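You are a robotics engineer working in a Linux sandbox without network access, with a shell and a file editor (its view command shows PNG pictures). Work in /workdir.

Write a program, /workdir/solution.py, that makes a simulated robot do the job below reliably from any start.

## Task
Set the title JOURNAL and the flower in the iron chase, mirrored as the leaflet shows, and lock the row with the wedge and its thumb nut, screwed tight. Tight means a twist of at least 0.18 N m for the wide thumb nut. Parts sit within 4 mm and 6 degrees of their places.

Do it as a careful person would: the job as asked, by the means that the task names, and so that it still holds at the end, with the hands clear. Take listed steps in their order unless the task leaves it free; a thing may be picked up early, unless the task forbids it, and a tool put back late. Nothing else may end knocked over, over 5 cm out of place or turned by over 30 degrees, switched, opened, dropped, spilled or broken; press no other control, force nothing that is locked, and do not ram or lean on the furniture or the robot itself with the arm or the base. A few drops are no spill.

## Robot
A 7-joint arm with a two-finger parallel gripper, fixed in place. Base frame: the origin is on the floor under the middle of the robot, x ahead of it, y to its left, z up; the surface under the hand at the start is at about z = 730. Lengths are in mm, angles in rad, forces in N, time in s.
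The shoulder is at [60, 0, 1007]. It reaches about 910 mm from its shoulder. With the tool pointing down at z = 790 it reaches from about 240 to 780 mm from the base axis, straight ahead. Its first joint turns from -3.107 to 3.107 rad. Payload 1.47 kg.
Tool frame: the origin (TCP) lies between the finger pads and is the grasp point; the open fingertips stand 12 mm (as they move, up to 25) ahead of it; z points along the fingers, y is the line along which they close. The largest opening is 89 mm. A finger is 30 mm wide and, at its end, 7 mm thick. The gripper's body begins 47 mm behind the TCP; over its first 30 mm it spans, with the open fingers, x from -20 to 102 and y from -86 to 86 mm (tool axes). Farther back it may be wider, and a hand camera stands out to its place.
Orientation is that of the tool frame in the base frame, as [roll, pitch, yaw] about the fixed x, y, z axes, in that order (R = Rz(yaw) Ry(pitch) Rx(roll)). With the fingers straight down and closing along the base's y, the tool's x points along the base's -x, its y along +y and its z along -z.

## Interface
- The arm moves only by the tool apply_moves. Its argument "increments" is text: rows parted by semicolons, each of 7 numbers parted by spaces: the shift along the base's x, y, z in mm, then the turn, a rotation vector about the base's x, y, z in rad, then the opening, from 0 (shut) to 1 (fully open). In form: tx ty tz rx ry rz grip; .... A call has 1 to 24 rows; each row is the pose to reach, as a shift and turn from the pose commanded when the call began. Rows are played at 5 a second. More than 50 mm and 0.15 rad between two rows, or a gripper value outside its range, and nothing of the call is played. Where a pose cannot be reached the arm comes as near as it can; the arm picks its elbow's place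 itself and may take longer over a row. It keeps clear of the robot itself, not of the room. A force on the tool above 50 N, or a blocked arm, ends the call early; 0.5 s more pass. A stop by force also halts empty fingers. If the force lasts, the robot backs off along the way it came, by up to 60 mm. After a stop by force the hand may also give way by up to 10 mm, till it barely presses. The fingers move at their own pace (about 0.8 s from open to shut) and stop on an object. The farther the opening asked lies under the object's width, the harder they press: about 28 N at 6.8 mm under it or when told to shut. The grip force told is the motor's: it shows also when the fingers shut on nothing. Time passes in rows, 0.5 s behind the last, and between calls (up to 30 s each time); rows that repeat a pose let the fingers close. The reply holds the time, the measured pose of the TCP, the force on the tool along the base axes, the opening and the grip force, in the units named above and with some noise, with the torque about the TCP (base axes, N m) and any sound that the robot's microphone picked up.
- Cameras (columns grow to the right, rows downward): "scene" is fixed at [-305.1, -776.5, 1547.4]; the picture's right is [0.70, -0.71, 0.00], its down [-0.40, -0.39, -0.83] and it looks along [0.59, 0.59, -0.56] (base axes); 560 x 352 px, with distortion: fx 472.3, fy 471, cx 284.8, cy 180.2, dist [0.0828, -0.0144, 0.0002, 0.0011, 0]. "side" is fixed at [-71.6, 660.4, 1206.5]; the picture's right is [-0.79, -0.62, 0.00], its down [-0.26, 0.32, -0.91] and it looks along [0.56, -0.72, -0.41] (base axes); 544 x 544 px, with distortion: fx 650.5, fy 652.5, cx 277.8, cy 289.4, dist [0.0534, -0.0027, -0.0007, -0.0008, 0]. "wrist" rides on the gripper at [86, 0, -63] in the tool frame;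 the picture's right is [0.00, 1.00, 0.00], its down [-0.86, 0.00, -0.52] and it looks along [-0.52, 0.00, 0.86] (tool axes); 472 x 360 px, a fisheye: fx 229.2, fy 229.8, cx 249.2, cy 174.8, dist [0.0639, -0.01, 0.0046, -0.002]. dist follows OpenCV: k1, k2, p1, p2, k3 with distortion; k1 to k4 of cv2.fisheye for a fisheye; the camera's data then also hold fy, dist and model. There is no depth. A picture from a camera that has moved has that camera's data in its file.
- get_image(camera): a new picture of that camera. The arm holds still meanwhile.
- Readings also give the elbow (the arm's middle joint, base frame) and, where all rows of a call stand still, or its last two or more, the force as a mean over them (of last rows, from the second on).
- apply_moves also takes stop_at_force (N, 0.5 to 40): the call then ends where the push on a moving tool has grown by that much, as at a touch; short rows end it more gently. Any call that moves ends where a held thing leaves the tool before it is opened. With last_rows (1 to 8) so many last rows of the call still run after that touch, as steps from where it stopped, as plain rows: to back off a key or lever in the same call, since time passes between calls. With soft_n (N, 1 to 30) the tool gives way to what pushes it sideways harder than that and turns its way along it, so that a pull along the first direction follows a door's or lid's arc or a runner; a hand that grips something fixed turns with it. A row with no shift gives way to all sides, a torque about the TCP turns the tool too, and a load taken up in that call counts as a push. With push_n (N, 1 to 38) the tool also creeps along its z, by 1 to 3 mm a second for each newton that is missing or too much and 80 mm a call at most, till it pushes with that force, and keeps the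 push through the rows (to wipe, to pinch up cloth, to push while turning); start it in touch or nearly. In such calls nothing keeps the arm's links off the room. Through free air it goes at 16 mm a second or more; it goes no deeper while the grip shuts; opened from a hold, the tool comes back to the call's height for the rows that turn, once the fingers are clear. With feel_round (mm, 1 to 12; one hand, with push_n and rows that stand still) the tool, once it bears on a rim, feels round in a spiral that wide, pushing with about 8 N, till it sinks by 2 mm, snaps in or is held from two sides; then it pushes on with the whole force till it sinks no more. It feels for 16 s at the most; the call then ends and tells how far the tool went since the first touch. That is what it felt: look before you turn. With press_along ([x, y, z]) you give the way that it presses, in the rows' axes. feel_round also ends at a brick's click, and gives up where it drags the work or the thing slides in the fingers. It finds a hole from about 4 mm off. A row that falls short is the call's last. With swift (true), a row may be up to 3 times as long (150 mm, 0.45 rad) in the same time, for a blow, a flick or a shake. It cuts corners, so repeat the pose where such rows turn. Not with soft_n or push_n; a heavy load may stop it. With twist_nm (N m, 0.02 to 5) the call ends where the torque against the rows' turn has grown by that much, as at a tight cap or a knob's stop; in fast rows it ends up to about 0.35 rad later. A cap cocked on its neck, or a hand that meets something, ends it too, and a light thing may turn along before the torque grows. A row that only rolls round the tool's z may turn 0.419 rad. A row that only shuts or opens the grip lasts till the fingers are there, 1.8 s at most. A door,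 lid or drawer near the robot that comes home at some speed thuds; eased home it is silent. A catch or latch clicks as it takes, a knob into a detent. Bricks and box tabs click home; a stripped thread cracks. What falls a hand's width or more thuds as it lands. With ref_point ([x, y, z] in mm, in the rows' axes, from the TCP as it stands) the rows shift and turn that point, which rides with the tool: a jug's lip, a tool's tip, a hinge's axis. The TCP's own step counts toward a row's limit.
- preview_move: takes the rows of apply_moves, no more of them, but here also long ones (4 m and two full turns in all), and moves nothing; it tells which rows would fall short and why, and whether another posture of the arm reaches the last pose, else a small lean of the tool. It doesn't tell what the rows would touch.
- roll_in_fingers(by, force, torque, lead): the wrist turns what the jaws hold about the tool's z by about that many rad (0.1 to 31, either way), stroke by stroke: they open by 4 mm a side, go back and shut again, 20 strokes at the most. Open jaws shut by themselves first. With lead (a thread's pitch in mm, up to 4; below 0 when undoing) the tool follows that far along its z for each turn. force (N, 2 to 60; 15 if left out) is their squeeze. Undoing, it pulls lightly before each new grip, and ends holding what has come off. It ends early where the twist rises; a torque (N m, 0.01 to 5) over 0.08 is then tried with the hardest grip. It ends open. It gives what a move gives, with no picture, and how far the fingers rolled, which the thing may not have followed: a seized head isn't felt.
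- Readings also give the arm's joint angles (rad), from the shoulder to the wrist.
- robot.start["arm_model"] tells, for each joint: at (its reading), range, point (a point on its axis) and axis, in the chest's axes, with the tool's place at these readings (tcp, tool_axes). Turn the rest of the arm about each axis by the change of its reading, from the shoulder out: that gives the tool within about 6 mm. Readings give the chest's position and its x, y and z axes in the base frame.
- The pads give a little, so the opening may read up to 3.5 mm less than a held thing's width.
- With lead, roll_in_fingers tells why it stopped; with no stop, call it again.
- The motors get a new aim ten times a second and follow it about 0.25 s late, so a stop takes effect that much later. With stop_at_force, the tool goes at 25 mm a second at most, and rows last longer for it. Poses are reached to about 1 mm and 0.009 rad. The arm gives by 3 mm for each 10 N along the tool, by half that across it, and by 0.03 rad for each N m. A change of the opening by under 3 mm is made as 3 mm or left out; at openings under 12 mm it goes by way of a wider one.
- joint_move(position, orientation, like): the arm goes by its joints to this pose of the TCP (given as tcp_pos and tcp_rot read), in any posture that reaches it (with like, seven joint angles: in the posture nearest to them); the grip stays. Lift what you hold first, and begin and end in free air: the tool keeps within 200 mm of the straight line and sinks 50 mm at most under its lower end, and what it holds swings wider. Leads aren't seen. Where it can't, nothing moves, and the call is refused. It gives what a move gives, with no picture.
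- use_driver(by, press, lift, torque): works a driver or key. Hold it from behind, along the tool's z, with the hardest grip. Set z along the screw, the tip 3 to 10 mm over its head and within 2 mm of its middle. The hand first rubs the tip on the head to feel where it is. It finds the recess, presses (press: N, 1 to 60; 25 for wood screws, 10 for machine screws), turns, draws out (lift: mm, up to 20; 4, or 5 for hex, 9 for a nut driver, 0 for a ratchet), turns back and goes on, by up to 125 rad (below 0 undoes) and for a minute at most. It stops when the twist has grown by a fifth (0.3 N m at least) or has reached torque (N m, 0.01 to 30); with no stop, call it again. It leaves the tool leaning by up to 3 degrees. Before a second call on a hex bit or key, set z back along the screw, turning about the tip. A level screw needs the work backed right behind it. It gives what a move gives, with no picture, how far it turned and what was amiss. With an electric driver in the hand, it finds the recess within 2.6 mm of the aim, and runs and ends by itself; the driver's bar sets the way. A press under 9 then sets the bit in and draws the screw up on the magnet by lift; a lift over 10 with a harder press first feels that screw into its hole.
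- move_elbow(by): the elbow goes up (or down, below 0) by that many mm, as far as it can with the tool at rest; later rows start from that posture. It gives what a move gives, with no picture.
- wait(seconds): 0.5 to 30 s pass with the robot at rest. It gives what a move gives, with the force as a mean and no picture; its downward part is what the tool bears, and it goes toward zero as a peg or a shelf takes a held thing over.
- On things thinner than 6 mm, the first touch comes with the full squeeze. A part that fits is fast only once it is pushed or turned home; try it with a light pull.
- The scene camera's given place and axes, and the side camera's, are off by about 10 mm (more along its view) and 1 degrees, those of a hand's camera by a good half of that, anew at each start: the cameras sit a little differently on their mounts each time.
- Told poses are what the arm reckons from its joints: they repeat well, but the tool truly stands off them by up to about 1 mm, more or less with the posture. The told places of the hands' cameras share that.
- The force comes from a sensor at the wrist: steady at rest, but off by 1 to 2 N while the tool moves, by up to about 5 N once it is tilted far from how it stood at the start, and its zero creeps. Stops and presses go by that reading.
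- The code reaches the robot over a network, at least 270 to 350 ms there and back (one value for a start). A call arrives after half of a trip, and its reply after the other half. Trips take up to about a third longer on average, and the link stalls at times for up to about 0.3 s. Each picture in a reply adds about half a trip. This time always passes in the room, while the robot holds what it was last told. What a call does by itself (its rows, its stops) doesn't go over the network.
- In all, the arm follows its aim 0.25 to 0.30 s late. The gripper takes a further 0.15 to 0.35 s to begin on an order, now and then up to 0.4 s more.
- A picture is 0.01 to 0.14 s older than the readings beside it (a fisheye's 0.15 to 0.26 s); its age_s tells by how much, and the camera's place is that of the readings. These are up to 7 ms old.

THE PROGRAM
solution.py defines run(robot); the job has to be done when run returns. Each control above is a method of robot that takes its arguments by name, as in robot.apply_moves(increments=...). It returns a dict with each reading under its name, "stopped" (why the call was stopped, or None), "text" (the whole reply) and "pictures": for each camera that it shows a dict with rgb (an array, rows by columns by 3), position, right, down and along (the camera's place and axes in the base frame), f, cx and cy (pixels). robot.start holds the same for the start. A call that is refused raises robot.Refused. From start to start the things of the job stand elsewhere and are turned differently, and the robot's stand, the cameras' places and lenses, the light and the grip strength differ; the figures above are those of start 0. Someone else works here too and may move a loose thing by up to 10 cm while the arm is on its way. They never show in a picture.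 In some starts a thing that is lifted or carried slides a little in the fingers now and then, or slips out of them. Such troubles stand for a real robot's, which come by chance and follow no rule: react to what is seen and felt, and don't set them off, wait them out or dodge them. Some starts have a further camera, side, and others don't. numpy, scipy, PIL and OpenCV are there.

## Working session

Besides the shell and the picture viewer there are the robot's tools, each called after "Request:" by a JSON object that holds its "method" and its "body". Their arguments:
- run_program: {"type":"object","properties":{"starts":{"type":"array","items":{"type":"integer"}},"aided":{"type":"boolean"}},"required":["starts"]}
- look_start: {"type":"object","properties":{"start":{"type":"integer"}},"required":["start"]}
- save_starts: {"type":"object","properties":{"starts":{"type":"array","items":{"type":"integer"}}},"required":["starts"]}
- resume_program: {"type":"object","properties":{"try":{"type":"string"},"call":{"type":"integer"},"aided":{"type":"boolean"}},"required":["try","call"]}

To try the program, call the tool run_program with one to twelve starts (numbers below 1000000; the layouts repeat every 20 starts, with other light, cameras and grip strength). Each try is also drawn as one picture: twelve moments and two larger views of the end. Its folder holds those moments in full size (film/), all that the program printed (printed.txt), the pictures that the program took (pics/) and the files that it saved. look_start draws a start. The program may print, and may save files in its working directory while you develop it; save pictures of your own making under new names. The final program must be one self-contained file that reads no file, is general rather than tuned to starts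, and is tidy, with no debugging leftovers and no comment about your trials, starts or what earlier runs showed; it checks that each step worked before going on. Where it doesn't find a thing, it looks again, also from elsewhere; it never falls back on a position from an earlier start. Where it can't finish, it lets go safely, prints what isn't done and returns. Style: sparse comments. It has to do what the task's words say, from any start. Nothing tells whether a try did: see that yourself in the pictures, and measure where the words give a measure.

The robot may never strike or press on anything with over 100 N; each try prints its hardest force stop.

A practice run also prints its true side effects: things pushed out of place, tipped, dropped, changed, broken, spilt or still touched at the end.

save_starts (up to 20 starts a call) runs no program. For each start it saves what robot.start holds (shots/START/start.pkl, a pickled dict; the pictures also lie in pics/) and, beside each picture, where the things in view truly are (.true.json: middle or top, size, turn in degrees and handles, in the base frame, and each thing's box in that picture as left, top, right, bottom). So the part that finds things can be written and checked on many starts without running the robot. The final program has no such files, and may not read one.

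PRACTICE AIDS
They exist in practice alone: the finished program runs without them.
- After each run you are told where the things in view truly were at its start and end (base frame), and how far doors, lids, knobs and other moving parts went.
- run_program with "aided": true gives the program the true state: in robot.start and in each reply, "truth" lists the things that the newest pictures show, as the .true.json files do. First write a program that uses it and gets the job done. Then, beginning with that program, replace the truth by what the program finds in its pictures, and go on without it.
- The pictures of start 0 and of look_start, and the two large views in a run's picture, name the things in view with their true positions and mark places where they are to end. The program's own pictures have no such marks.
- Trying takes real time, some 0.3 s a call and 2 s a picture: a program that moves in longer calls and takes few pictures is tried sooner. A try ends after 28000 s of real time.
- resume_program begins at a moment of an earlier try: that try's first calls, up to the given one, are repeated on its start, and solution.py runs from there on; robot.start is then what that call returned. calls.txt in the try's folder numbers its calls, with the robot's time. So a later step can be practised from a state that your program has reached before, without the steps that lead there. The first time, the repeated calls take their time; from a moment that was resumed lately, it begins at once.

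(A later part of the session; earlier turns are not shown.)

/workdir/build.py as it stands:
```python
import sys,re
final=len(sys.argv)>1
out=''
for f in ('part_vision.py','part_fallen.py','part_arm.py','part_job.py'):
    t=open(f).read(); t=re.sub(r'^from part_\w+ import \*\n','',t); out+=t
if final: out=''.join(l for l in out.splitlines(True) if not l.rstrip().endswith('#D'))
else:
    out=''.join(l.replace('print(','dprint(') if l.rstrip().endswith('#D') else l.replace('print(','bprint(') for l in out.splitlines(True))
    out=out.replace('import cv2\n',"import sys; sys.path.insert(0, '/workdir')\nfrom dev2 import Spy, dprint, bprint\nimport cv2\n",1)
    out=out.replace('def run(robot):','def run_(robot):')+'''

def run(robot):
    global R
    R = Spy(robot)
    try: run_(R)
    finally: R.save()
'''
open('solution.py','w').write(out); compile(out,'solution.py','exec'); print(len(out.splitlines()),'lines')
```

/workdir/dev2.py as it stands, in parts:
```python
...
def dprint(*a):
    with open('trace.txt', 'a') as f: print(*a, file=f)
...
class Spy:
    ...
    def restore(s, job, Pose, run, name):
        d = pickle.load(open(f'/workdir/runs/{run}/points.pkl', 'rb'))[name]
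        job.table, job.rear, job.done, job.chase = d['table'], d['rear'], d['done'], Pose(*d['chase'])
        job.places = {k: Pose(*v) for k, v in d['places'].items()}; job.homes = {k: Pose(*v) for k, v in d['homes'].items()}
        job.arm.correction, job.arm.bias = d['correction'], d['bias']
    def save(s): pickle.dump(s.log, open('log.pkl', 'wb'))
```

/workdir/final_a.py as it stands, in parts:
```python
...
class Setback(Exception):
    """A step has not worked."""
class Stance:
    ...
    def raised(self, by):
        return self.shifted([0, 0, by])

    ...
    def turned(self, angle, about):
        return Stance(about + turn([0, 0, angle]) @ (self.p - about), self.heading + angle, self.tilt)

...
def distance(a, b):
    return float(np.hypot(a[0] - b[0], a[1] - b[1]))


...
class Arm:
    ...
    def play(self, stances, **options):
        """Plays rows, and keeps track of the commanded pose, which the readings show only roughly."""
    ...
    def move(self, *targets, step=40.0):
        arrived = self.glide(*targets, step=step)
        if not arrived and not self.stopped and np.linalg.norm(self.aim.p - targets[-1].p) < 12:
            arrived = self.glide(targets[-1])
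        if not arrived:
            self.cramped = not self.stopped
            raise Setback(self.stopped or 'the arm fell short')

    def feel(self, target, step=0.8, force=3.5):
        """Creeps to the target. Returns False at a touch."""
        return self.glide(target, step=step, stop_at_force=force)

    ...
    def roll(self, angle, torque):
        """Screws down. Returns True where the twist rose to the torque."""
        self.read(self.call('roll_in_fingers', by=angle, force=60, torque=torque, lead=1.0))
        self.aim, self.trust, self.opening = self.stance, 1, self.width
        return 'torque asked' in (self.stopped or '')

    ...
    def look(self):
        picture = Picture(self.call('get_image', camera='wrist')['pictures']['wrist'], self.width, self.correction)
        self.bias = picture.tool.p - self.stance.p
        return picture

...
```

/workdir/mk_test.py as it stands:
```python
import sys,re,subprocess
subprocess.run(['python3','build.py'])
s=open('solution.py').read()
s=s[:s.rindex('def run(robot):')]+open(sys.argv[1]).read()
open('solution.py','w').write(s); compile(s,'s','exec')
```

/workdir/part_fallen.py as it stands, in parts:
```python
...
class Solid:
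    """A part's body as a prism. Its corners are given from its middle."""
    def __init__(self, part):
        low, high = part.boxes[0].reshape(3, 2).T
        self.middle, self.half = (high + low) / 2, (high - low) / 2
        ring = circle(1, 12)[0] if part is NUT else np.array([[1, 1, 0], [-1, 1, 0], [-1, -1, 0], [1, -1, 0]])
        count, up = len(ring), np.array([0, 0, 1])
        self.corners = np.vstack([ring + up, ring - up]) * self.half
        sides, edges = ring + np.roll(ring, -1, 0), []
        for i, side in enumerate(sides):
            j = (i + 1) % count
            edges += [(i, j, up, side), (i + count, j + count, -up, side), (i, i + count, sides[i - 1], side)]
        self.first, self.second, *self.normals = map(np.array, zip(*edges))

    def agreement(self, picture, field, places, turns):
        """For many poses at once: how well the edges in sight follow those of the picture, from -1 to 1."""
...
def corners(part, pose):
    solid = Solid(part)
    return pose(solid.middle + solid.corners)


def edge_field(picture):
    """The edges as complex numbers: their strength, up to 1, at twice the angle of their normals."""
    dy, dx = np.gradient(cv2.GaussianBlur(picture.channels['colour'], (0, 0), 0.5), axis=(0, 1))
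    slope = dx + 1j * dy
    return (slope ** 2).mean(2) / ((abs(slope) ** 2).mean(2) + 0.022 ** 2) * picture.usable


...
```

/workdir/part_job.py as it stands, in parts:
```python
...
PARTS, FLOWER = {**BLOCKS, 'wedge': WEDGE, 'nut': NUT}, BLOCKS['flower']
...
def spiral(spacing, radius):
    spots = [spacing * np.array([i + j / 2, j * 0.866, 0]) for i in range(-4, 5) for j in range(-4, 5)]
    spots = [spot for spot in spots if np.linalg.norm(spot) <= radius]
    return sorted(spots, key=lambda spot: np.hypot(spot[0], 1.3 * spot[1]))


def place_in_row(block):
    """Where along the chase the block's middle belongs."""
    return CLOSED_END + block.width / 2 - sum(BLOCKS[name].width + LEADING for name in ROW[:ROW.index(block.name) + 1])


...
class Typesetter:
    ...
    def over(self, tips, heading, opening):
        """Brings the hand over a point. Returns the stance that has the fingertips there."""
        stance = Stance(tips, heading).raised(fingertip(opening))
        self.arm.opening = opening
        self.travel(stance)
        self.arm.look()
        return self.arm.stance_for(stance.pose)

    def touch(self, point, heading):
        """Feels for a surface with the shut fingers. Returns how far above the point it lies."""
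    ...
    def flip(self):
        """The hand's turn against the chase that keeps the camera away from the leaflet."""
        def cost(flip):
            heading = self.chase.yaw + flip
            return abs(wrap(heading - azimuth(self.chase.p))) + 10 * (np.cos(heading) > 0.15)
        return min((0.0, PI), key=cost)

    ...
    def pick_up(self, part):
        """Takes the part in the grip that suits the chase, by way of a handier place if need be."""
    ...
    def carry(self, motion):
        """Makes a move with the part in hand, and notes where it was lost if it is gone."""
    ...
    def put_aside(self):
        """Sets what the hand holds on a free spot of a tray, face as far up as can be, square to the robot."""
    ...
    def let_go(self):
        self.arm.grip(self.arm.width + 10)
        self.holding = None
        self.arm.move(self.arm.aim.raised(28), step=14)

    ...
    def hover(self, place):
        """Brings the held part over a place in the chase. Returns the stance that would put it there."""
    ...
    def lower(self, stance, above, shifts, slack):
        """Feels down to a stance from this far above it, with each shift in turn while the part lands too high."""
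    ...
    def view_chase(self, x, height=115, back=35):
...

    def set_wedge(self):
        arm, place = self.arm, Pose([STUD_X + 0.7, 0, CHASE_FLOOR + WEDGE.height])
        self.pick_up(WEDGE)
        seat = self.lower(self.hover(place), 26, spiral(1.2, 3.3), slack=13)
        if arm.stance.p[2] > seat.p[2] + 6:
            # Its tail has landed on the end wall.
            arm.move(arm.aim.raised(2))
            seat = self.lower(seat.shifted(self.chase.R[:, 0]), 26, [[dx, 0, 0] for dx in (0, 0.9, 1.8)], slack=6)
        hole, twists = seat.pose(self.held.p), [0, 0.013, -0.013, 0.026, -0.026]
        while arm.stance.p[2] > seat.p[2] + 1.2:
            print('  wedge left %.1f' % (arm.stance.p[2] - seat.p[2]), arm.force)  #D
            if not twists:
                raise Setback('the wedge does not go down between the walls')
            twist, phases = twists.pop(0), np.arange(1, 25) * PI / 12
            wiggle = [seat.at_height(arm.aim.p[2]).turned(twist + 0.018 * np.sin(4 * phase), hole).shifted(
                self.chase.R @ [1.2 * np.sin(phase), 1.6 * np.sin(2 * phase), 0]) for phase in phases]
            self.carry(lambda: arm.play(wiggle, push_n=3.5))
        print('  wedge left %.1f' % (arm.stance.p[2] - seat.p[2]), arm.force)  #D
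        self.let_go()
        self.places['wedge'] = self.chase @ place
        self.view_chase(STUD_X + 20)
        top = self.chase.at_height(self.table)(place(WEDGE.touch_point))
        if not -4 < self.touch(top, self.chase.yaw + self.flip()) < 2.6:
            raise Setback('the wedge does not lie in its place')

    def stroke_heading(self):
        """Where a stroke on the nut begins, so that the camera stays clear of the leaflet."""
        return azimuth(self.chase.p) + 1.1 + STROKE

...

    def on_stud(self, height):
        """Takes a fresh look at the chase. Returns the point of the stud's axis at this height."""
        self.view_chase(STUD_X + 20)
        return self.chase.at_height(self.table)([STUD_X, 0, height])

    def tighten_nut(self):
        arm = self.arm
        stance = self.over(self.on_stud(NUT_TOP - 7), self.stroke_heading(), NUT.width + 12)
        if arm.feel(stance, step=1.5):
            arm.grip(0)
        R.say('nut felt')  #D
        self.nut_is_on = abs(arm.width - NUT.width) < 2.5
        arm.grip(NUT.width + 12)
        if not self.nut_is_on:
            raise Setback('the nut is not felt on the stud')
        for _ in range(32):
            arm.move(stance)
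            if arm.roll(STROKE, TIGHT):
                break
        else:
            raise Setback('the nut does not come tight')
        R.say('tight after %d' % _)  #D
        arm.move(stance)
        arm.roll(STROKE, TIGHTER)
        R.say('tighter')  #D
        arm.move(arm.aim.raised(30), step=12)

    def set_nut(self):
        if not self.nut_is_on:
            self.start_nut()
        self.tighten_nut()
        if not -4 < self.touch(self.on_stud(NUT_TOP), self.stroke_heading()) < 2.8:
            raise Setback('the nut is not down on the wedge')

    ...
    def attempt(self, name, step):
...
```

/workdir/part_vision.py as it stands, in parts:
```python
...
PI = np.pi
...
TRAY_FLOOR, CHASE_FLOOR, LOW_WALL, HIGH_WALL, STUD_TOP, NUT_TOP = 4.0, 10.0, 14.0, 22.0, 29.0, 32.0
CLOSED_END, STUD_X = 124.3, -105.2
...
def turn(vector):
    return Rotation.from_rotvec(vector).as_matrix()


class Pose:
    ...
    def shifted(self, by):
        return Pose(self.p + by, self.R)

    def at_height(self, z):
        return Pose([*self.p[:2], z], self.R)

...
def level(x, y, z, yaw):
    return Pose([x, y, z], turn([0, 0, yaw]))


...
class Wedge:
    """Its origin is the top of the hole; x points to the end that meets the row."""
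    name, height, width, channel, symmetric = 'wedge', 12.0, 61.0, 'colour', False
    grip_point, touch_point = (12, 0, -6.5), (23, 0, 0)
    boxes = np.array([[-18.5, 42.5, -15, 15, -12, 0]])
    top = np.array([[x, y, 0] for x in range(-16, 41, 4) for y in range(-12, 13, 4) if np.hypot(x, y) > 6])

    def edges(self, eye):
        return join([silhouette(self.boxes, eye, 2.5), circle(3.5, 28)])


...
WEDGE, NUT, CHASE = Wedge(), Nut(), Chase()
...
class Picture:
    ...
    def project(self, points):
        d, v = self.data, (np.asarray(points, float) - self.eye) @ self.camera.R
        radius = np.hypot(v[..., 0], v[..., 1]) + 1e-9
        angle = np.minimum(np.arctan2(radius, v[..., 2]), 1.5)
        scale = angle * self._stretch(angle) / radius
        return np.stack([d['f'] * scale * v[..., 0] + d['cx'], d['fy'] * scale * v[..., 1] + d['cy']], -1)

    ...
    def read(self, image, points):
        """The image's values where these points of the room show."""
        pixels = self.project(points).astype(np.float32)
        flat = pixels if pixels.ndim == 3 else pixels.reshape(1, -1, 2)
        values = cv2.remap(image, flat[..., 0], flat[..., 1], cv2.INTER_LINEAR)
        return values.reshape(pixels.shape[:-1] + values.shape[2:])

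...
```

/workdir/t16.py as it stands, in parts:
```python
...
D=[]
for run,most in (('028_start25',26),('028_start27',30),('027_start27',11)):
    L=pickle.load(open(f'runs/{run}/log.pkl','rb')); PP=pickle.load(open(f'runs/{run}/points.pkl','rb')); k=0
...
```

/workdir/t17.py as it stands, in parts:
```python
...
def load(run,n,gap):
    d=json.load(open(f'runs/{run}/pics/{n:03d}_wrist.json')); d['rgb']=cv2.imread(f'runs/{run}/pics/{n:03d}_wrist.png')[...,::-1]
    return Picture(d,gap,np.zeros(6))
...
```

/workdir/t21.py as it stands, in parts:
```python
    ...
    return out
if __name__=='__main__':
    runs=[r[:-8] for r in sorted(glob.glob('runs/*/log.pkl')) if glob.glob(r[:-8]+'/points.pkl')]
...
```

```bash
cd /workdir; grep -n 'push_n' runs/037_start73/all.txt | head -7 | cut -d' ' -f1,5-22 | cut -c1-150; sed -n '9,14p' runs/037_start73/all.txt | cut -c1-215; cat > wtest2.py <<'E'
def run(robot):
    global R
    R = Spy(robot); job = Typesetter(R); arm = job.arm
    R.restore(job, Pose, '036_start73', 'wedge')
    place = Pose([STUD_X + 0.7, 0, CHASE_FLOOR + WEDGE.height])
    try:
        job.pick_up(WEDGE)
        seat = job.lower(job.hover(place), 26, spiral(1.2, 3.3), slack=13); arm.look()
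        hole = seat.pose(job.held.p); up = arm.aim.p[2] + 1.5
        for twist in (0, 0.012, -0.012, 0.024, -0.024):
            row = []
            for dy in (-1.5, -1, -0.5, 0, 0.5, 1, 1.5):
                st = seat.turned(twist, hole).shifted(job.chase.R @ [0, dy, 0])
                arm.move(arm.aim.at_height(up), st.at_height(up)); f = job.chase.R.T @ arm.force
                arm.feel(st.raised(-3), step=0.6, force=2.5); row.append('%.1f(%.1f)' % (arm.stance.p[2] - seat.p[2], f[1]))
            arm.look(); dprint('twist', twist, *row, R.th['chase']['centre'], R.th['chase']['yaw'], R.th['wedge']['tilt'], R.th['wedge']['centre'])
    finally: R.save()
E
python3 mk_test.py wtest2.py
```

```text
12:15 560.1 [499.9, -59.8, 774.3] [3.14, 0.001, 2.897] F [-0.8, 0.6, 5.5] T [-0.12, -0.03, -0.01] w 29.9 27.6
13:16 565.8 [500.0, -59.6, 774.3] [-3.138, -0.002, 2.91] F [0.4, 0.4, 3.4] T [0.05, -0.1, -0.06] w 29.9 27.5
14:17 571.5 [499.9, -59.8, 774.3] [3.14, 0.002, 2.892] F [0.8, 1.5, 3.4] T [-0.02, -0.01, 0.02] w 29.9 28.3
15:18 577.2 [500.1, -59.4, 774.2] [-3.14, 0.0, 2.922] F [-0.3, 1.1, 5.6] T [-0.05, 0.02, -0.14] w 29.9 27.5
16:19 583.0 [500.3, -59.7, 774.3] [3.141, -0.004, 2.88] F [0.6, 1.7, 2.6] T [-0.06, -0.05, 0.06] w 29.9 28.0
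38:45 645.8 [499.8, -59.9, 770.4] [-3.138, 0.0, 2.894] F [-0.5, 0.4, 3.6] T [-0.06, -0.09, 0.01] w 29.9 27.6
93:115 810.0 [499.6, -59.3, 770.5] [-3.141, 0.002, 2.906] F [-1.0, -1.3, 3.3] T [-0.01, -0.01, -0.01] w 29.9 27.8
12 apply_moves {'stop_at_force': 3.5} 546.3 [500.2, -60.0, 797.2] [-3.137, -0.002, 2.896] F [0.1, 0.2, -0.2] T [-0.03, 0.03, 0.01] w 29.9 27.7 [-0.613, 0.232, 0.471, 2.332, -0.192, 0.613, -2.889] 
13 apply_moves {'stop_at_force': 3.5} 552.1 [500.0, -59.9, 778.3] [-3.137, -0.002, 2.896] F [-0.1, 0.0, -0.5] T [0.0, -0.02, 0.01] w 29.9 28.1 [-0.595, 0.283, 0.45, 2.337, -0.237, 0.564, -2.855] 
14 apply_moves {'stop_at_force': 3.5} 554.4 [500.5, -59.8, 774.5] [-3.137, 0.0, 2.896] F [-0.3, 0.1, 0.5] T [-0.02, -0.02, 0.01] w 29.9 27.9 [-0.592, 0.295, 0.443, 2.335, -0.248, 0.553, -2.848] stopped in row 7: the
15 apply_moves {'push_n': 3.5} 560.1 [499.9, -59.8, 774.3] [3.14, 0.001, 2.897] F [-0.8, 0.6, 5.5] T [-0.12, -0.03, -0.01] w 29.9 27.6 [-0.599, 0.293, 0.449, 2.34, -0.241, 0.548, -2.857] 
16 apply_moves {'push_n': 3.5} 565.8 [500.0, -59.6, 774.3] [-3.138, -0.002, 2.91] F [0.4, 0.4, 3.4] T [0.05, -0.1, -0.06] w 29.9 27.5 [-0.597, 0.293, 0.449, 2.337, -0.248, 0.553, -2.862] 
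17 apply_moves {'push_n': 3.5} 571.5 [499.9, -59.8, 774.3] [3.14, 0.002, 2.892] F [0.8, 1.5, 3.4] T [-0.02, -0.01, 0.02] w 29.9 28.3 [-0.6, 0.291, 0.449, 2.342, -0.239, 0.546, -2.855] 
1506 lines
```

Request:
{"method": "resume_program", "body": {"try": "036_start73", "call": 236, "aided": true}}

```text
start 73: the program ran to its end; ended at 676 s after 90 calls; force stops 0; side effects: ty wedge is still touched; picture: runs/038_start73/film.png
truly, at the start (base frame, mm): iron type chase middle [589.0, -83.0, 744.0], turned -14.0 degrees; letter j block middle [669.0, -406.0, 746.0], turned -92.0 degrees; letter o block middle [675.0, 165.0, 746.0], turned -74.0 degrees; letter u block middle [541.0, -277.0, 746.0], turned -93.0 degrees; letter r block middle [636.0, 274.0, 746.0], turned -72.0 degrees; letter n block middle [680.0, -290.0, 746.0], turned -91.0 degrees; letter a block middle [610.0, -284.0, 746.0], turned -92.0 degrees; letter l block middle [570.0, 251.0, 746.0], turned -74.0 degrees; flower ornament block middle [609.0, 141.0, 746.0], turned -68.0 degrees; dark wooden wedge middle [518.0, 188.0, 740.0], turned -70.0 degrees; wide thumb nut middle [531.0, -375.0, 739.0], turned -95.0 degrees; red type tray middle [605.0, -341.0, 734.0], turned -95.0 degrees; letter k block middle [600.0, -399.0, 746.0], turned -92.0 degrees; letter t block middle [675.0, -348.0, 746.0], turned -91.0 degrees
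truly, at the end (base frame, mm): iron type chase middle [589.0, -83.0, 744.0], turned -14.0 degrees; letter j block middle [701.0, -111.0, 752.0], turned -14.0 degrees; letter o block middle [681.0, -105.0, 752.0], turned -14.0 degrees; letter u block middle [658.0, -100.0, 752.0], turned -14.0 degrees; letter r block middle [637.0, -95.0, 752.0], turned -14.0 degrees; letter n block middle [614.0, -89.0, 752.0], turned -14.0 degrees; letter a block middle [589.0, -83.0, 752.0], turned -14.0 degrees; letter l block middle [567.0, -77.0, 752.0], turned -14.0 degrees; flower ornament block middle [544.0, -71.0, 752.0], turned -14.0 degrees; dark wooden wedge middle [499.0, -60.0, 747.0], turned -15.0 degrees; wide thumb nut middle [531.0, -375.0, 739.0], turned -95.0 degrees; green type tray middle [590.0, 196.0, 734.0], turned -70.0 degrees; red type tray middle [605.0, -341.0, 734.0], turned -95.0 degrees; letter e block middle [655.0, 220.0, 746.0], turned -72.0 degrees; letter t block middle [675.0, -348.0, 746.0], turned -91.0 degrees; letter k block middle [600.0, -399.0, 746.0], turned -92.0 degrees
```

```bash
cd /workdir; grep -E 'lower|twist' runs/038_start73/trace.txt; python3 - <<'E'
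import pickle,cv2,numpy as np
L=pickle.load(open('runs/038_start73/log.pkl','rb'))
im=np.asarray(L[-6]['pic']['rgb'],np.uint8)[60:300,130:370]
cv2.imwrite('v/a.png',cv2.resize(im,None,fx=3,fy=3,interpolation=cv2.INTER_CUBIC)[...,::-1])
E
```

```text
  lower 0 left 2.0 [-0.2  0.2  0.6]
twist 0 2.1(3.0) 2.6(4.0) 2.7(4.3) 1.8(2.7) 2.1(0.3) 1.9(-2.3) 2.1(-3.8) [589.0, -83.0, 744.0] -14.0 1 [499.0, -60.0, 746.0]
twist 0.012 1.7(-2.3) 1.9(-0.3) 2.2(0.4) 3.4(0.5) 1.9(0.3) 3.6(-2.2) 3.5(-4.9) [589.0, -83.0, 744.0] -14.0 0 [499.0, -60.0, 748.0]
twist -0.012 2.1(-2.5) 1.6(2.1) 1.7(2.6) 1.9(2.9) 1.9(3.0) 2.0(-1.2) 2.1(-3.7) [589.0, -83.0, 744.0] -14.0 0 [498.0, -60.0, 746.0]
twist 0.024 2.0(-1.2) 2.6(0.3) 2.9(1.1) 2.9(0.8) 2.8(0.1) 2.0(-3.5) 2.7(-5.1) [589.0, -83.0, 744.0] -14.0 1 [498.0, -60.0, 747.0]
twist -0.024 3.7(2.9) 3.3(5.6) 3.2(6.6) 3.1(0.1) 3.0(-0.6) 3.2(-0.4) 3.2(-3.7) [589.0, -83.0, 744.0] -14.0 0 [499.0, -60.0, 747.0]
```

View /workdir/v/a.png

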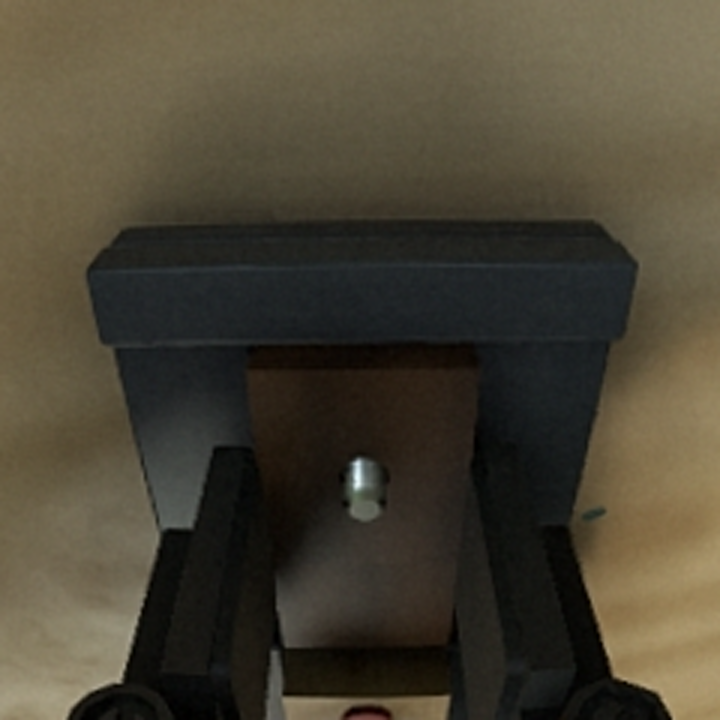

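```bash
cd /workdir; python3 - <<'E'
t=open('part_job.py').read()
a=t.index('    def set_wedge('); b=t.index("    def stroke_heading(")
t=t[:a]+'''    def set_wedge(self):
        arm, place = self.arm, Pose([STUD_X + 0.7, 0, CHASE_FLOOR + WEDGE.height])
        self.pick_up(WEDGE)
        seat = self.lower(self.hover(place), 26, spiral(1.2, 3.3), slack=13)
        hole, phases = seat.pose(self.held.p), np.arange(1, 25) * PI / 12
        for twist in (0, 0.013, -0.013):
            print('  wedge left %.1f' % (arm.stance.p[2] - seat.p[2]), arm.force)  #D
            if arm.stance.p[2] < seat.p[2] + 1.2:
                break
            wiggle = [seat.at_height(arm.aim.p[2]).turned(twist + 0.018 * np.sin(4 * phase), hole).shifted(
                1.5 * self.chase.R @ [np.sin(phase), np.sin(2 * phase), 0]) for phase in phases]
            self.carry(lambda: arm.play(wiggle, push_n=3.5))
        self.let_go()
        self.places['wedge'] = self.chase @ place
        if not self.is_seated(place(WEDGE.touch_point)):
            raise Setback('the wedge does not lie in its place')

    def is_seated(self, top):
        """Is there a surface at this point of the chase? In doubt, the flower's face serves as a gauge."""
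        self.view_chase(STUD_X + 20)
        chase, heading = self.chase.at_height(self.table), self.chase.yaw + self.flip()
        gauge = np.add([place_in_row(FLOWER), 0, CHASE_FLOOR + FLOWER.height], FLOWER.touch_point)
        height = self.touch(chase(top), heading)
        return abs(height) < 1.2 or abs(height - self.touch(chase(gauge), heading)) < 2

'''+t[b:]
def rep(a,b):
    global t
    assert t.count(a)==1,a
    t=t.replace(a,b)
rep('''    def on_stud(self, height):
        """Takes a fresh look at the chase. Returns the point of the stud's axis at this height."""
        self.view_chase(STUD_X + 20)
        return self.chase.at_height(self.table)([STUD_X, 0, height])

''','')
rep('''        stance = self.over(self.on_stud(NUT_TOP - 7), self.stroke_heading(), NUT.width + 12)
''','''        self.view_chase(STUD_X + 20)
        tips = self.chase.at_height(self.table)([STUD_X, 0, NUT_TOP - 7])
        stance = self.over(tips, self.stroke_heading(), NUT.width + 12)
''')
rep("        if not -4 < self.touch(self.on_stud(NUT_TOP), self.stroke_heading()) < 2.8:","        if not self.is_seated([STUD_X, 0, NUT_TOP]):")
open('part_job.py','w').write(t)
E
cat > wtest.py <<'E'
def run(robot):
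    global R
    R = Spy(robot); job = Typesetter(R); arm = job.arm
    R.restore(job, Pose, '036_start73', 'wedge'); hover = job.hover; seated = job.is_seated
    def both(top):
        r = seated(top); dprint('truth', R.th['wedge']['centre'][2], R.th['wedge']['tilt'], 'gauge')
        job.touch(job.chase.at_height(job.table)([place_in_row(FLOWER), 0, 33]), job.chase.yaw + job.flip()); return r
    job.is_seated = both
    try:
        for dyaw in [0, 0.015, -0.015, 0.03, -0.03, 0.008, 0.06, 0]:
            job.hover = lambda place: hover(place @ level(0, 0, 0, dyaw if first.pop() else 0) if first else place); first = [1]
            dprint('== OFFSET', dyaw)
            job.attempt('wedge', job.set_wedge); dprint(R.rel('wedge'), R.th['chase']['centre'], R.th['chase']['yaw'])
            job.attempt('x', lambda: (job.pick_up(WEDGE), job.put_aside()))
    finally: R.save()
E
python3 mk_test.py wtest.py
```

```text
1503 lines
```

Request:
{"method": "resume_program", "body": {"try": "036_start73", "call": 236, "aided": true}}

```text
start 73: the program ran to its end; ended at 2901 s after 1034 calls; force stops 0; side effects: none; picture: runs/039_start73/film.png
truly, at the start (base frame, mm): iron type chase middle [589.0, -83.0, 744.0], turned -14.0 degrees; letter j block middle [669.0, -406.0, 746.0], turned -92.0 degrees; letter o block middle [675.0, 165.0, 746.0], turned -74.0 degrees; letter u block middle [541.0, -277.0, 746.0], turned -93.0 degrees; letter r block middle [636.0, 274.0, 746.0], turned -72.0 degrees; letter n block middle [680.0, -290.0, 746.0], turned -91.0 degrees; letter a block middle [610.0, -284.0, 746.0], turned -92.0 degrees; letter l block middle [570.0, 251.0, 746.0], turned -74.0 degrees; flower ornament block middle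 [609.0, 141.0, 746.0], turned -68.0 degrees; dark wooden wedge middle [518.0, 188.0, 740.0], turned -70.0 degrees; wide thumb nut middle [531.0, -375.0, 739.0], turned -95.0 degrees; red type tray middle [605.0, -341.0, 734.0], turned -95.0 degrees; letter k block middle [600.0, -399.0, 746.0], turned -92.0 degrees; letter t block middle [675.0, -348.0, 746.0], turned -91.0 degrees
truly, at the end (base frame, mm): iron type chase middle [597.0, -73.0, 744.0], turned -18.0 degrees; letter j block middle [707.0, -110.0, 752.0], turned -18.0 degrees; letter o block middle [687.0, -103.0, 752.0], turned -18.0 degrees; letter u block middle [665.0, -96.0, 752.0], turned -18.0 degrees; letter r block middle [644.0, -89.0, 752.0], turned -18.0 degrees; letter n block middle [622.0, -81.0, 752.0], turned -18.0 degrees; letter a block middle [597.0, -73.0, 752.0], turned -18.0 degrees; letter l block middle [576.0, -66.0, 752.0], turned -18.0 degrees; flower ornament block middle [553.0, -59.0, 752.0], turned -18.0 degrees; dark wooden wedge middle [610.0, 141.0, 740.0], turned -90.0 degrees; wide thumb nut middle [531.0, -375.0, 739.0], turned -95.0 degrees; green type tray middle [590.0, 196.0, 734.0], turned -70.0 degrees; letter e block middle [656.0, 220.0, 746.0], turned -72.0 degrees; typesetting leaflet middle [864.0, -82.0, 863.0], turned -88.0 degrees
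x: the wedge slipped from the fingers
wedge: the wedge does not lie in its place
x: the wedge slipped from the fingers
wedge: the wedge slipped from the fingers
wedge: stopped in row 3: the held thing left the tool; the commanded pose is now the measured one
wedge: the wedge slipped from the fingers
wedge: stopped in row 3: the held thing left the tool; the commanded pose is now the measured one
wedge: the wedge slipped from the fingers
wedge: stopped in row 3: the held thing left the tool; the commanded pose is now the measured one
wedge: the wedge slipped from the fingers
wedge: stopped in row 4: the held thing left the tool; the commanded pose is now the measured one
wedge: the wedge slipped from the fingers
x: the wedge slipped from the fingers
x: the wedge slipped from the fingers
x: the wedge slipped from the fingers
x: stopped in row 3: the held thing left the tool; the commanded pose is now the measured one
x: the wedge slipped from the fingers
x: the wedge slipped from the fingers
wedge: the wedge does not lie in its place
```

```bash
cd /workdir; grep -vE 'NOTE|LOST|SETBACK' runs/039_start73/trace.txt | grep -E 'OFFSET|lower|left|^\[|^wedge|^x|touch|truth' | sed -E 's/ \[[^]]*\]$//' | tr '\n' ';' | sed 's/== OFFSET/\n/g; s/  */ /g; s/wedge left//g'
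```

```text
 0; lower 0 left 18.0; lower 1 left -0.2;  -0.2; touch 0.1;truth 746.0 0 gauge; touch 0.6;[-92.89 0.54 746. 0. 0. ] [589.0, -83.0, 744.0] -14.0; touch 0.4;
 0.015; touch -0.1; lower 0 left 3.5;  3.5;  -0.7; touch 0.4;truth 746.0 0 gauge; touch 0.8;[-92.65 -0.43 746. 1. 0. ] [589.0, -82.0, 744.0] -14.0; touch 0.3;x: the wedge slipped from the fingers; touch -1.1;
 -0.015; touch 0.1; lower 0 left 2.6;  2.6;  -0.9; touch -0.3;truth 746.0 0 gauge; touch -0.3;[-92.65 -0.43 746. 0. 0. ] [589.0, -82.0, 744.0] -14.0; touch 1.7;
 0.03; touch 0.1; lower 0 left 4.0;  4.0;  4.1;  4.2; touch 2.4; touch -0.1;truth 748.0 7 gauge; touch -0.4;wedge: the wedge does not lie in its place; touch 1.1; lower 0 left 19.5; lower 1 left 4.6;  4.6;  0.5; touch -0.8;truth 746.0 0 gauge; touch -0.5;[-93.62 -0.67 746. 0. 0. ] [589.0, -82.0, 744.0] -14.0;x: the wedge slipped from the fingers; touch 0.1;
 -0.03; touch -0.5; lower 0 left 19.0; lower 1 left 8.2;  8.2;  4.3;  4.3; touch 1.8; touch -0.0;truth 748.0 7 gauge; touch -0.4;[-92.65 -0.43 748. -3. 7. ] [589.0, -82.0, 744.0] -14.0; touch -0.1;
 0.008; touch -0.1;wedge: the wedge slipped from the fingers;wedge: stopped in row 3: the held thing left the tool; the commanded pose is now the measured one;wedge: the wedge slipped from the fingers;wedge: stopped in row 3: the held thing left the tool; the commanded pose is now the measured one;wedge: the wedge slipped from the fingers;wedge: stopped in row 3: the held thing left the tool; the commanded pose is now the measured one;wedge: the wedge slipped from the fingers;wedge: stopped in row 4: the held thing left the tool; the commanded pose is now the measured one;wedge: the wedge slipped from the fingers;[-87.32 -5.28 750. 62. 180. ] [589.0, -82.0, 744.0] -14.0;x: the wedge slipped from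 the fingers;x: the wedge slipped from the fingers;x: the wedge slipped from the fingers;x: stopped in row 3: the held thing left the tool; the commanded pose is now the measured one;x: the wedge slipped from the fingers;x: the wedge slipped from the fingers; touch -7.7; touch 0.8;
 0.06; touch 1.0; lower 0 left 4.3;  4.3;  3.8;  4.0; touch 3.9; touch 0.5;truth 750.0 180 gauge; touch 0.5;wedge: the wedge does not lie in its place; touch 0.3; lower 0 left -1.1;  -1.1; touch -0.8;truth 746.0 180 gauge; touch -0.5;[-92.65 0.39 746. 0. 180. ] [597.0, -73.0, 744.0] -18.0; touch -0.6;
 0; touch 0.4; lower 0 left 2.2;  2.2;  -1.6; touch -0.5;truth 746.0 180 gauge; touch -0.3;[-92.65 0.39 746. -1. 180. ] [597.0, -73.0, 744.0] -18.0; touch 0.1;
```

```bash
cd /workdir; sed -n '/OFFSET 0.008/,/OFFSET 0.06/p' runs/039_start73/trace.txt | grep -E 'fallen|grip|^\{|seen' | sed -E "s/ F \[.*\] w / w /; s/ j7.*//; s/.*'centre'/c/; s/'size': \[[^]]*\], //; s/glyph [0-9.]* //; s/  */ /g" | cut -c1-130 | head -26
```

```text
 seen wedge [609.11 154.25 3.52] [-0.11 0.08 0.48] [0.12 0.34 0.48] -0.003
 grip wedge axis 1 suits True [ 0. 0. -0.5] heading 1.58 tilt 0.00 cost 0.00
492 gripped wedge t 1663.0 p [609.3, 142.8, 764.3] [-3.107, 0.0, 1.576] w 29.9 28.1
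c: [495.0, -74.0, 750.0], 'yaw': 37.0, 'tilt': 180, 'foot_top_z': [744.0, 756.0]}
 seen wedge [485.56 -81.24 12.94] [ 0.5 2.25 -8.94] [-0.1 6.73 -8.94] 0.020
 fallen wedge 0.59 [495.62 -73.62 749.72] up 1.00 [[495.0, -74.0, 750.0], 180] n 513
 fallen wedge 0.69 [495.34 -74.38 749.6 ] up 1.00 [[495.0, -74.0, 750.0], 180] n 523
 grip wedge axis 0 suits False [-6.15 7.89 1.5 ] heading -0.91 tilt 0.14 cost 4.05
528 gripped wedge t 1748.2 p [488.0, -63.6, 773.5] [-3.094, -0.143, -0.909] w 57.5 27.1
c: [499.0, -70.0, 750.0], 'yaw': 39.0, 'tilt': 180, 'foot_top_z': [744.0, 756.0]}
 seen wedge [489.69 -78.53 15.58] [ 0.24 -3.59 -11.58] [ 0.09 -8.71 -11.58] 0.011
 fallen wedge 0.69 [499.26 -70.11 750.15] up 1.00 [[499.0, -70.0, 750.0], 180] n 548
 grip wedge axis 0 suits False [-3.23 3.82 1.5 ] heading -0.87 tilt 0.07 cost 3.58
553 gripped wedge t 1799.1 p [495.3, -64.7, 774.7] [-3.138, -0.072, -0.869] w 58.1 27.2
c: [501.0, -68.0, 750.0], 'yaw': 44.0, 'tilt': 180, 'foot_top_z': [744.0, 756.0]}
 seen wedge [492.92 -76.63 13.67] [ 0.08 0.89 -9.67] [-0.18 7.38 -9.67] -0.113
 fallen wedge 0.72 [500.9 -69.1 750.26] up 1.00 [[501.0, -68.0, 750.0], 180] n 575
 grip wedge axis 0 suits False [-3.49 3.58 1.5 ] heading -0.80 tilt 0.07 cost 3.69
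580 gripped wedge t 1857.7 p [496.4, -63.8, 773.7] [-3.136, -0.068, -0.795] w 58.1 27.5
c: [502.0, -66.0, 750.0], 'yaw': 47.0, 'tilt': 180, 'foot_top_z': [744.0, 756.0]}
 seen wedge [494.8 -74.17 13.83] [ 0.02 1.12 -9.83] [-0.01 7.59 -9.83] -0.036
 fallen wedge 0.67 [501.85 -66.79 750.33] up 1.00 [[502.0, -66.0, 750.0], 180] n 602
 grip wedge axis 0 suits False [0. 0. 0.] heading -0.73 tilt 0.21 cost 3.16
607 gripped wedge t 1916.7 p [499.0, -64.0, 772.0] [-3.136, -0.21, -0.728] w 59.5 26.9
c: [503.0, -66.0, 750.0], 'yaw': 48.0, 'tilt': 180, 'foot_top_z': [744.0, 756.0]}
 fallen wedge 0.69 [502.34 -67.57 749.24] up 1.00 [[503.0, -66.0, 750.0], 180] n 622
```

```bash
cd /workdir; cat > t24.py <<'E'
from part_job import *
import pickle
ims=[]
for run,lo,hi in (('032_start59',292,300),('032_start59',240,248),('039_start73',515,523)):
    L=pickle.load(open(f'runs/{run}/log.pkl','rb')); c0=list(pickle.load(open(f'runs/{run}/points.pkl','rb')).values())[-1]['correction'] if '032' in run else np.zeros(6)
    row=[]
    for x in [x for x in L if lo<x['n']<=hi][-4:]:
        p=Picture(x['pic'],x['gap'],c0); c=p.project(x['truth']['wedge']['centre']).astype(int)
        im=cv2.getRectSubPix(p.rgb,(100,100),(float(c[0]),float(c[1])))
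        im=255*(np.clip(im/np.percentile(im,97),0,1))**0.6
        row.append(cv2.resize(im,(300,300),interpolation=cv2.INTER_CUBIC).clip(0,255).astype(np.uint8))
    row+=[np.zeros((300,300,3),np.uint8)]*(4-len(row)); ims.append(np.hstack(row))
cv2.imwrite('v/a.png',np.vstack(ims)[...,::-1])
E
python3 t24.py
```

```text
(no output)
```

View /workdir/v/a.png

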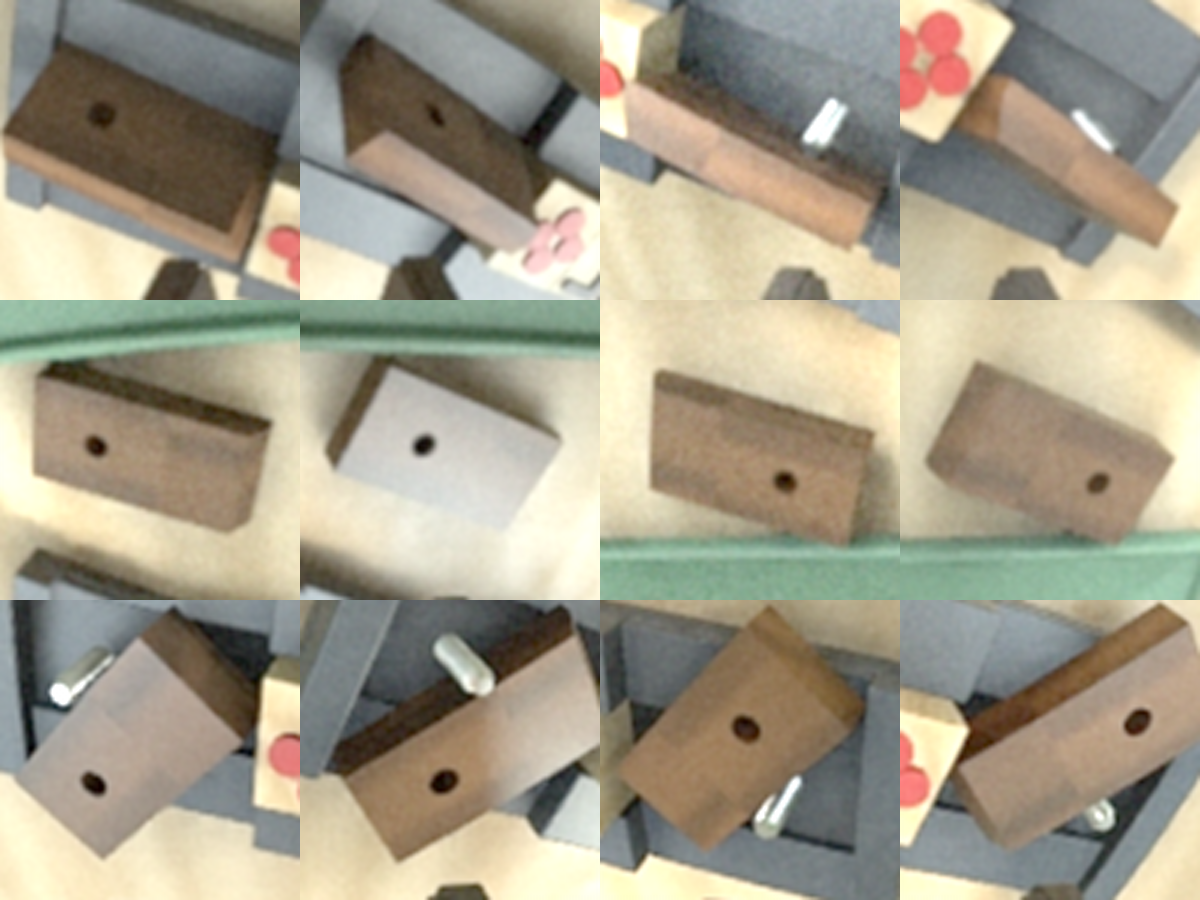

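```bash
cd /workdir; cp part_fallen.py part_fallen_v2.py; python3 - <<'E'
t=open('part_fallen.py').read()
def rep(a,b):
    global t
    assert t.count(a)==1,a
    t=t.replace(a,b)
rep('''        sides, edges = ring + np.roll(ring, -1, 0), []
''','''        sides, edges = (ring + np.roll(ring, -1, 0)).astype(float), []
        if part is WEDGE:
            self.corners[[4, 7], 0] -= WEDGE.slant
            sides[3] = WEDGE.height, 0, -WEDGE.slant
''')
open('part_fallen.py','w').write(t)
t=open('part_vision.py').read()
rep("    grip_point, touch_point = (12, 0, -6.5), (23, 0, 0)\n","    grip_point, touch_point, slant = (12, 0, -6.5), (23, 0, 0), 6.0\n")
open('part_vision.py','w').write(t)
E
cat > t25.py <<'E'
from part_job import *
import pickle,glob
from scipy.optimize import minimize
def sets():
    out=[]
    for run,src in (('027_start25',)*2,('027_start27',)*2,('028_start25',)*2,('028_start27',)*2,('032_start59',)*2,('034_start55','033_start55'),('037_start73','036_start73'),('039_start73','036_start73')):
        try: L=pickle.load(open(f'runs/{run}/log.pkl','rb')); c0=list(pickle.load(open(f'runs/{src}/points.pkl','rb')).values())[-1]['correction']
        except Exception as e: continue
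        k=0
        while k<len(L)-3:
            g=L[k:k+4]
            if all(x['gap']>87 and abs(x['o']['tcp_pos'][2]-818)<4 for x in g) and 'wedge' in g[-1]['truth']:
                t=g[-1]['truth']['wedge']; m=np.mean([x['o']['tcp_pos'] for x in g],0)
                if distance(m,t['centre'])<45: out.append((run,g[-1]['n'],t,[(x['pic'],x['gap'],c0) for x in g]))
                k+=4
            else: k+=1
    return out
if __name__=='__main__':
    S=sets(); pickle.dump(S,open('t25.pkl','wb')); print(len(S),[s[2]['tilt'] for s in S])
    tot=[]
    for run,n,t,g in [s for s in S if s[2]['tilt']==180][:6]+[s for s in S if s[2]['tilt']==0][::4][:4]:
        ps=[Picture(*x) for x in g]; F=[ndimage.gaussian_filter(edge_field(p),0.9).astype(np.complex64) for p in ps]
        base=level(*t['centre'],np.radians(t['yaw']))@Pose(R=turn([np.radians(t['tilt']),0,0])); row=[]
        for s in (0,2,4,5,6,7,8,10):
            WEDGE.slant=s; so=Solid(WEDGE); r=np.random.default_rng(0); pl=np.tile(base.p,(30,1)); tu=Rotation.from_matrix(np.tile(base.R,(30,1,1)))
            f=lambda a,b:np.mean([so.agreement(p,x,a,b.as_matrix()) for p,x in zip(ps,F)],0); sc=f(pl,tu)
            for _ in range(60):
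                st=r.normal(0,1,(30,6))*r.uniform(.1,1,(30,1)); a,b=pl+.7*st[:,:3],tu*Rotation.from_rotvec(.02*st[:,3:]); ns=f(a,b); be=ns>sc
                pl[be],sc[be]=a[be],ns[be]; tu=Rotation.from_quat(np.where(be[:,None],b.as_quat(),tu.as_quat()))
            row.append(sc.max())
        print(run,n,t['tilt'],np.round(row,2))
E
python3 t25.py; python3 - <<'E'
import pickle,glob
for f in sorted(glob.glob('runs/0*/log.pkl')):
    if f[5:8] in('027','028') or f[5:16]=='032_start59':
        L=pickle.load(open(f,'rb')); t=L[-1]['truth']; print(f[5:16],[(k,t[k]['tilt'],t[k]['centre'][2]) for k in('wedge','nut') if k in t],sorted({x['truth']['nut']['tilt'] for x in L if 'nut' in x['truth']}))
E
```

```text
40 [8, 0, 180, 112, 112, 0, 0, 0, 0, 0, 0, 0, 0, 0, 0, 0, 0, 0, 0, 0, 0, 0, 7, 0, 0, 7, 180, 180, 180, 180, 180, 180, 180, 180, 180, 180, 180, 180, 180, 180]
032_start59 248 180 [0.67 0.7  0.72 0.71 0.7  0.68 0.65 0.62]
039_start73 523 180 [0.63 0.69 0.7  0.67 0.61 0.58 0.54 0.54]
039_start73 548 180 [0.62 0.65 0.69 0.66 0.61 0.57 0.55 0.57]
039_start73 575 180 [0.64 0.71 0.69 0.65 0.61 0.59 0.57 0.52]
039_start73 602 180 [0.61 0.69 0.69 0.66 0.61 0.6  0.57 0.55]
039_start73 622 180 [0.62 0.68 0.7  0.68 0.63 0.58 0.58 0.56]
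028_start27 693 0 [0.57 0.58 0.59 0.59 0.61 0.63 0.62 0.63]
034_start55 287 0 [0.69 0.69 0.7  0.7  0.72 0.72 0.72 0.72]
034_start55 588 0 [0.69 0.69 0.7  0.71 0.72 0.72 0.71 0.71]
037_start73 345 0 [0.67 0.68 0.69 0.69 0.71 0.71 0.71 0.7 ]
027_start25 [('wedge', 0, 740.0), ('nut', 0, 739.0)] [0]
027_start27 [('wedge', 0, 740.0), ('nut', 0, 739.0)] [0]
028_start25 [('wedge', 0, 740.0), ('nut', 0, 739.0)] [0]
028_start27 [('wedge', 0, 746.0), ('nut', 0, 757.0)] [0, 20]
032_start59 [('wedge', 180, 746.0), ('nut', 0, 757.0)] [0]
```

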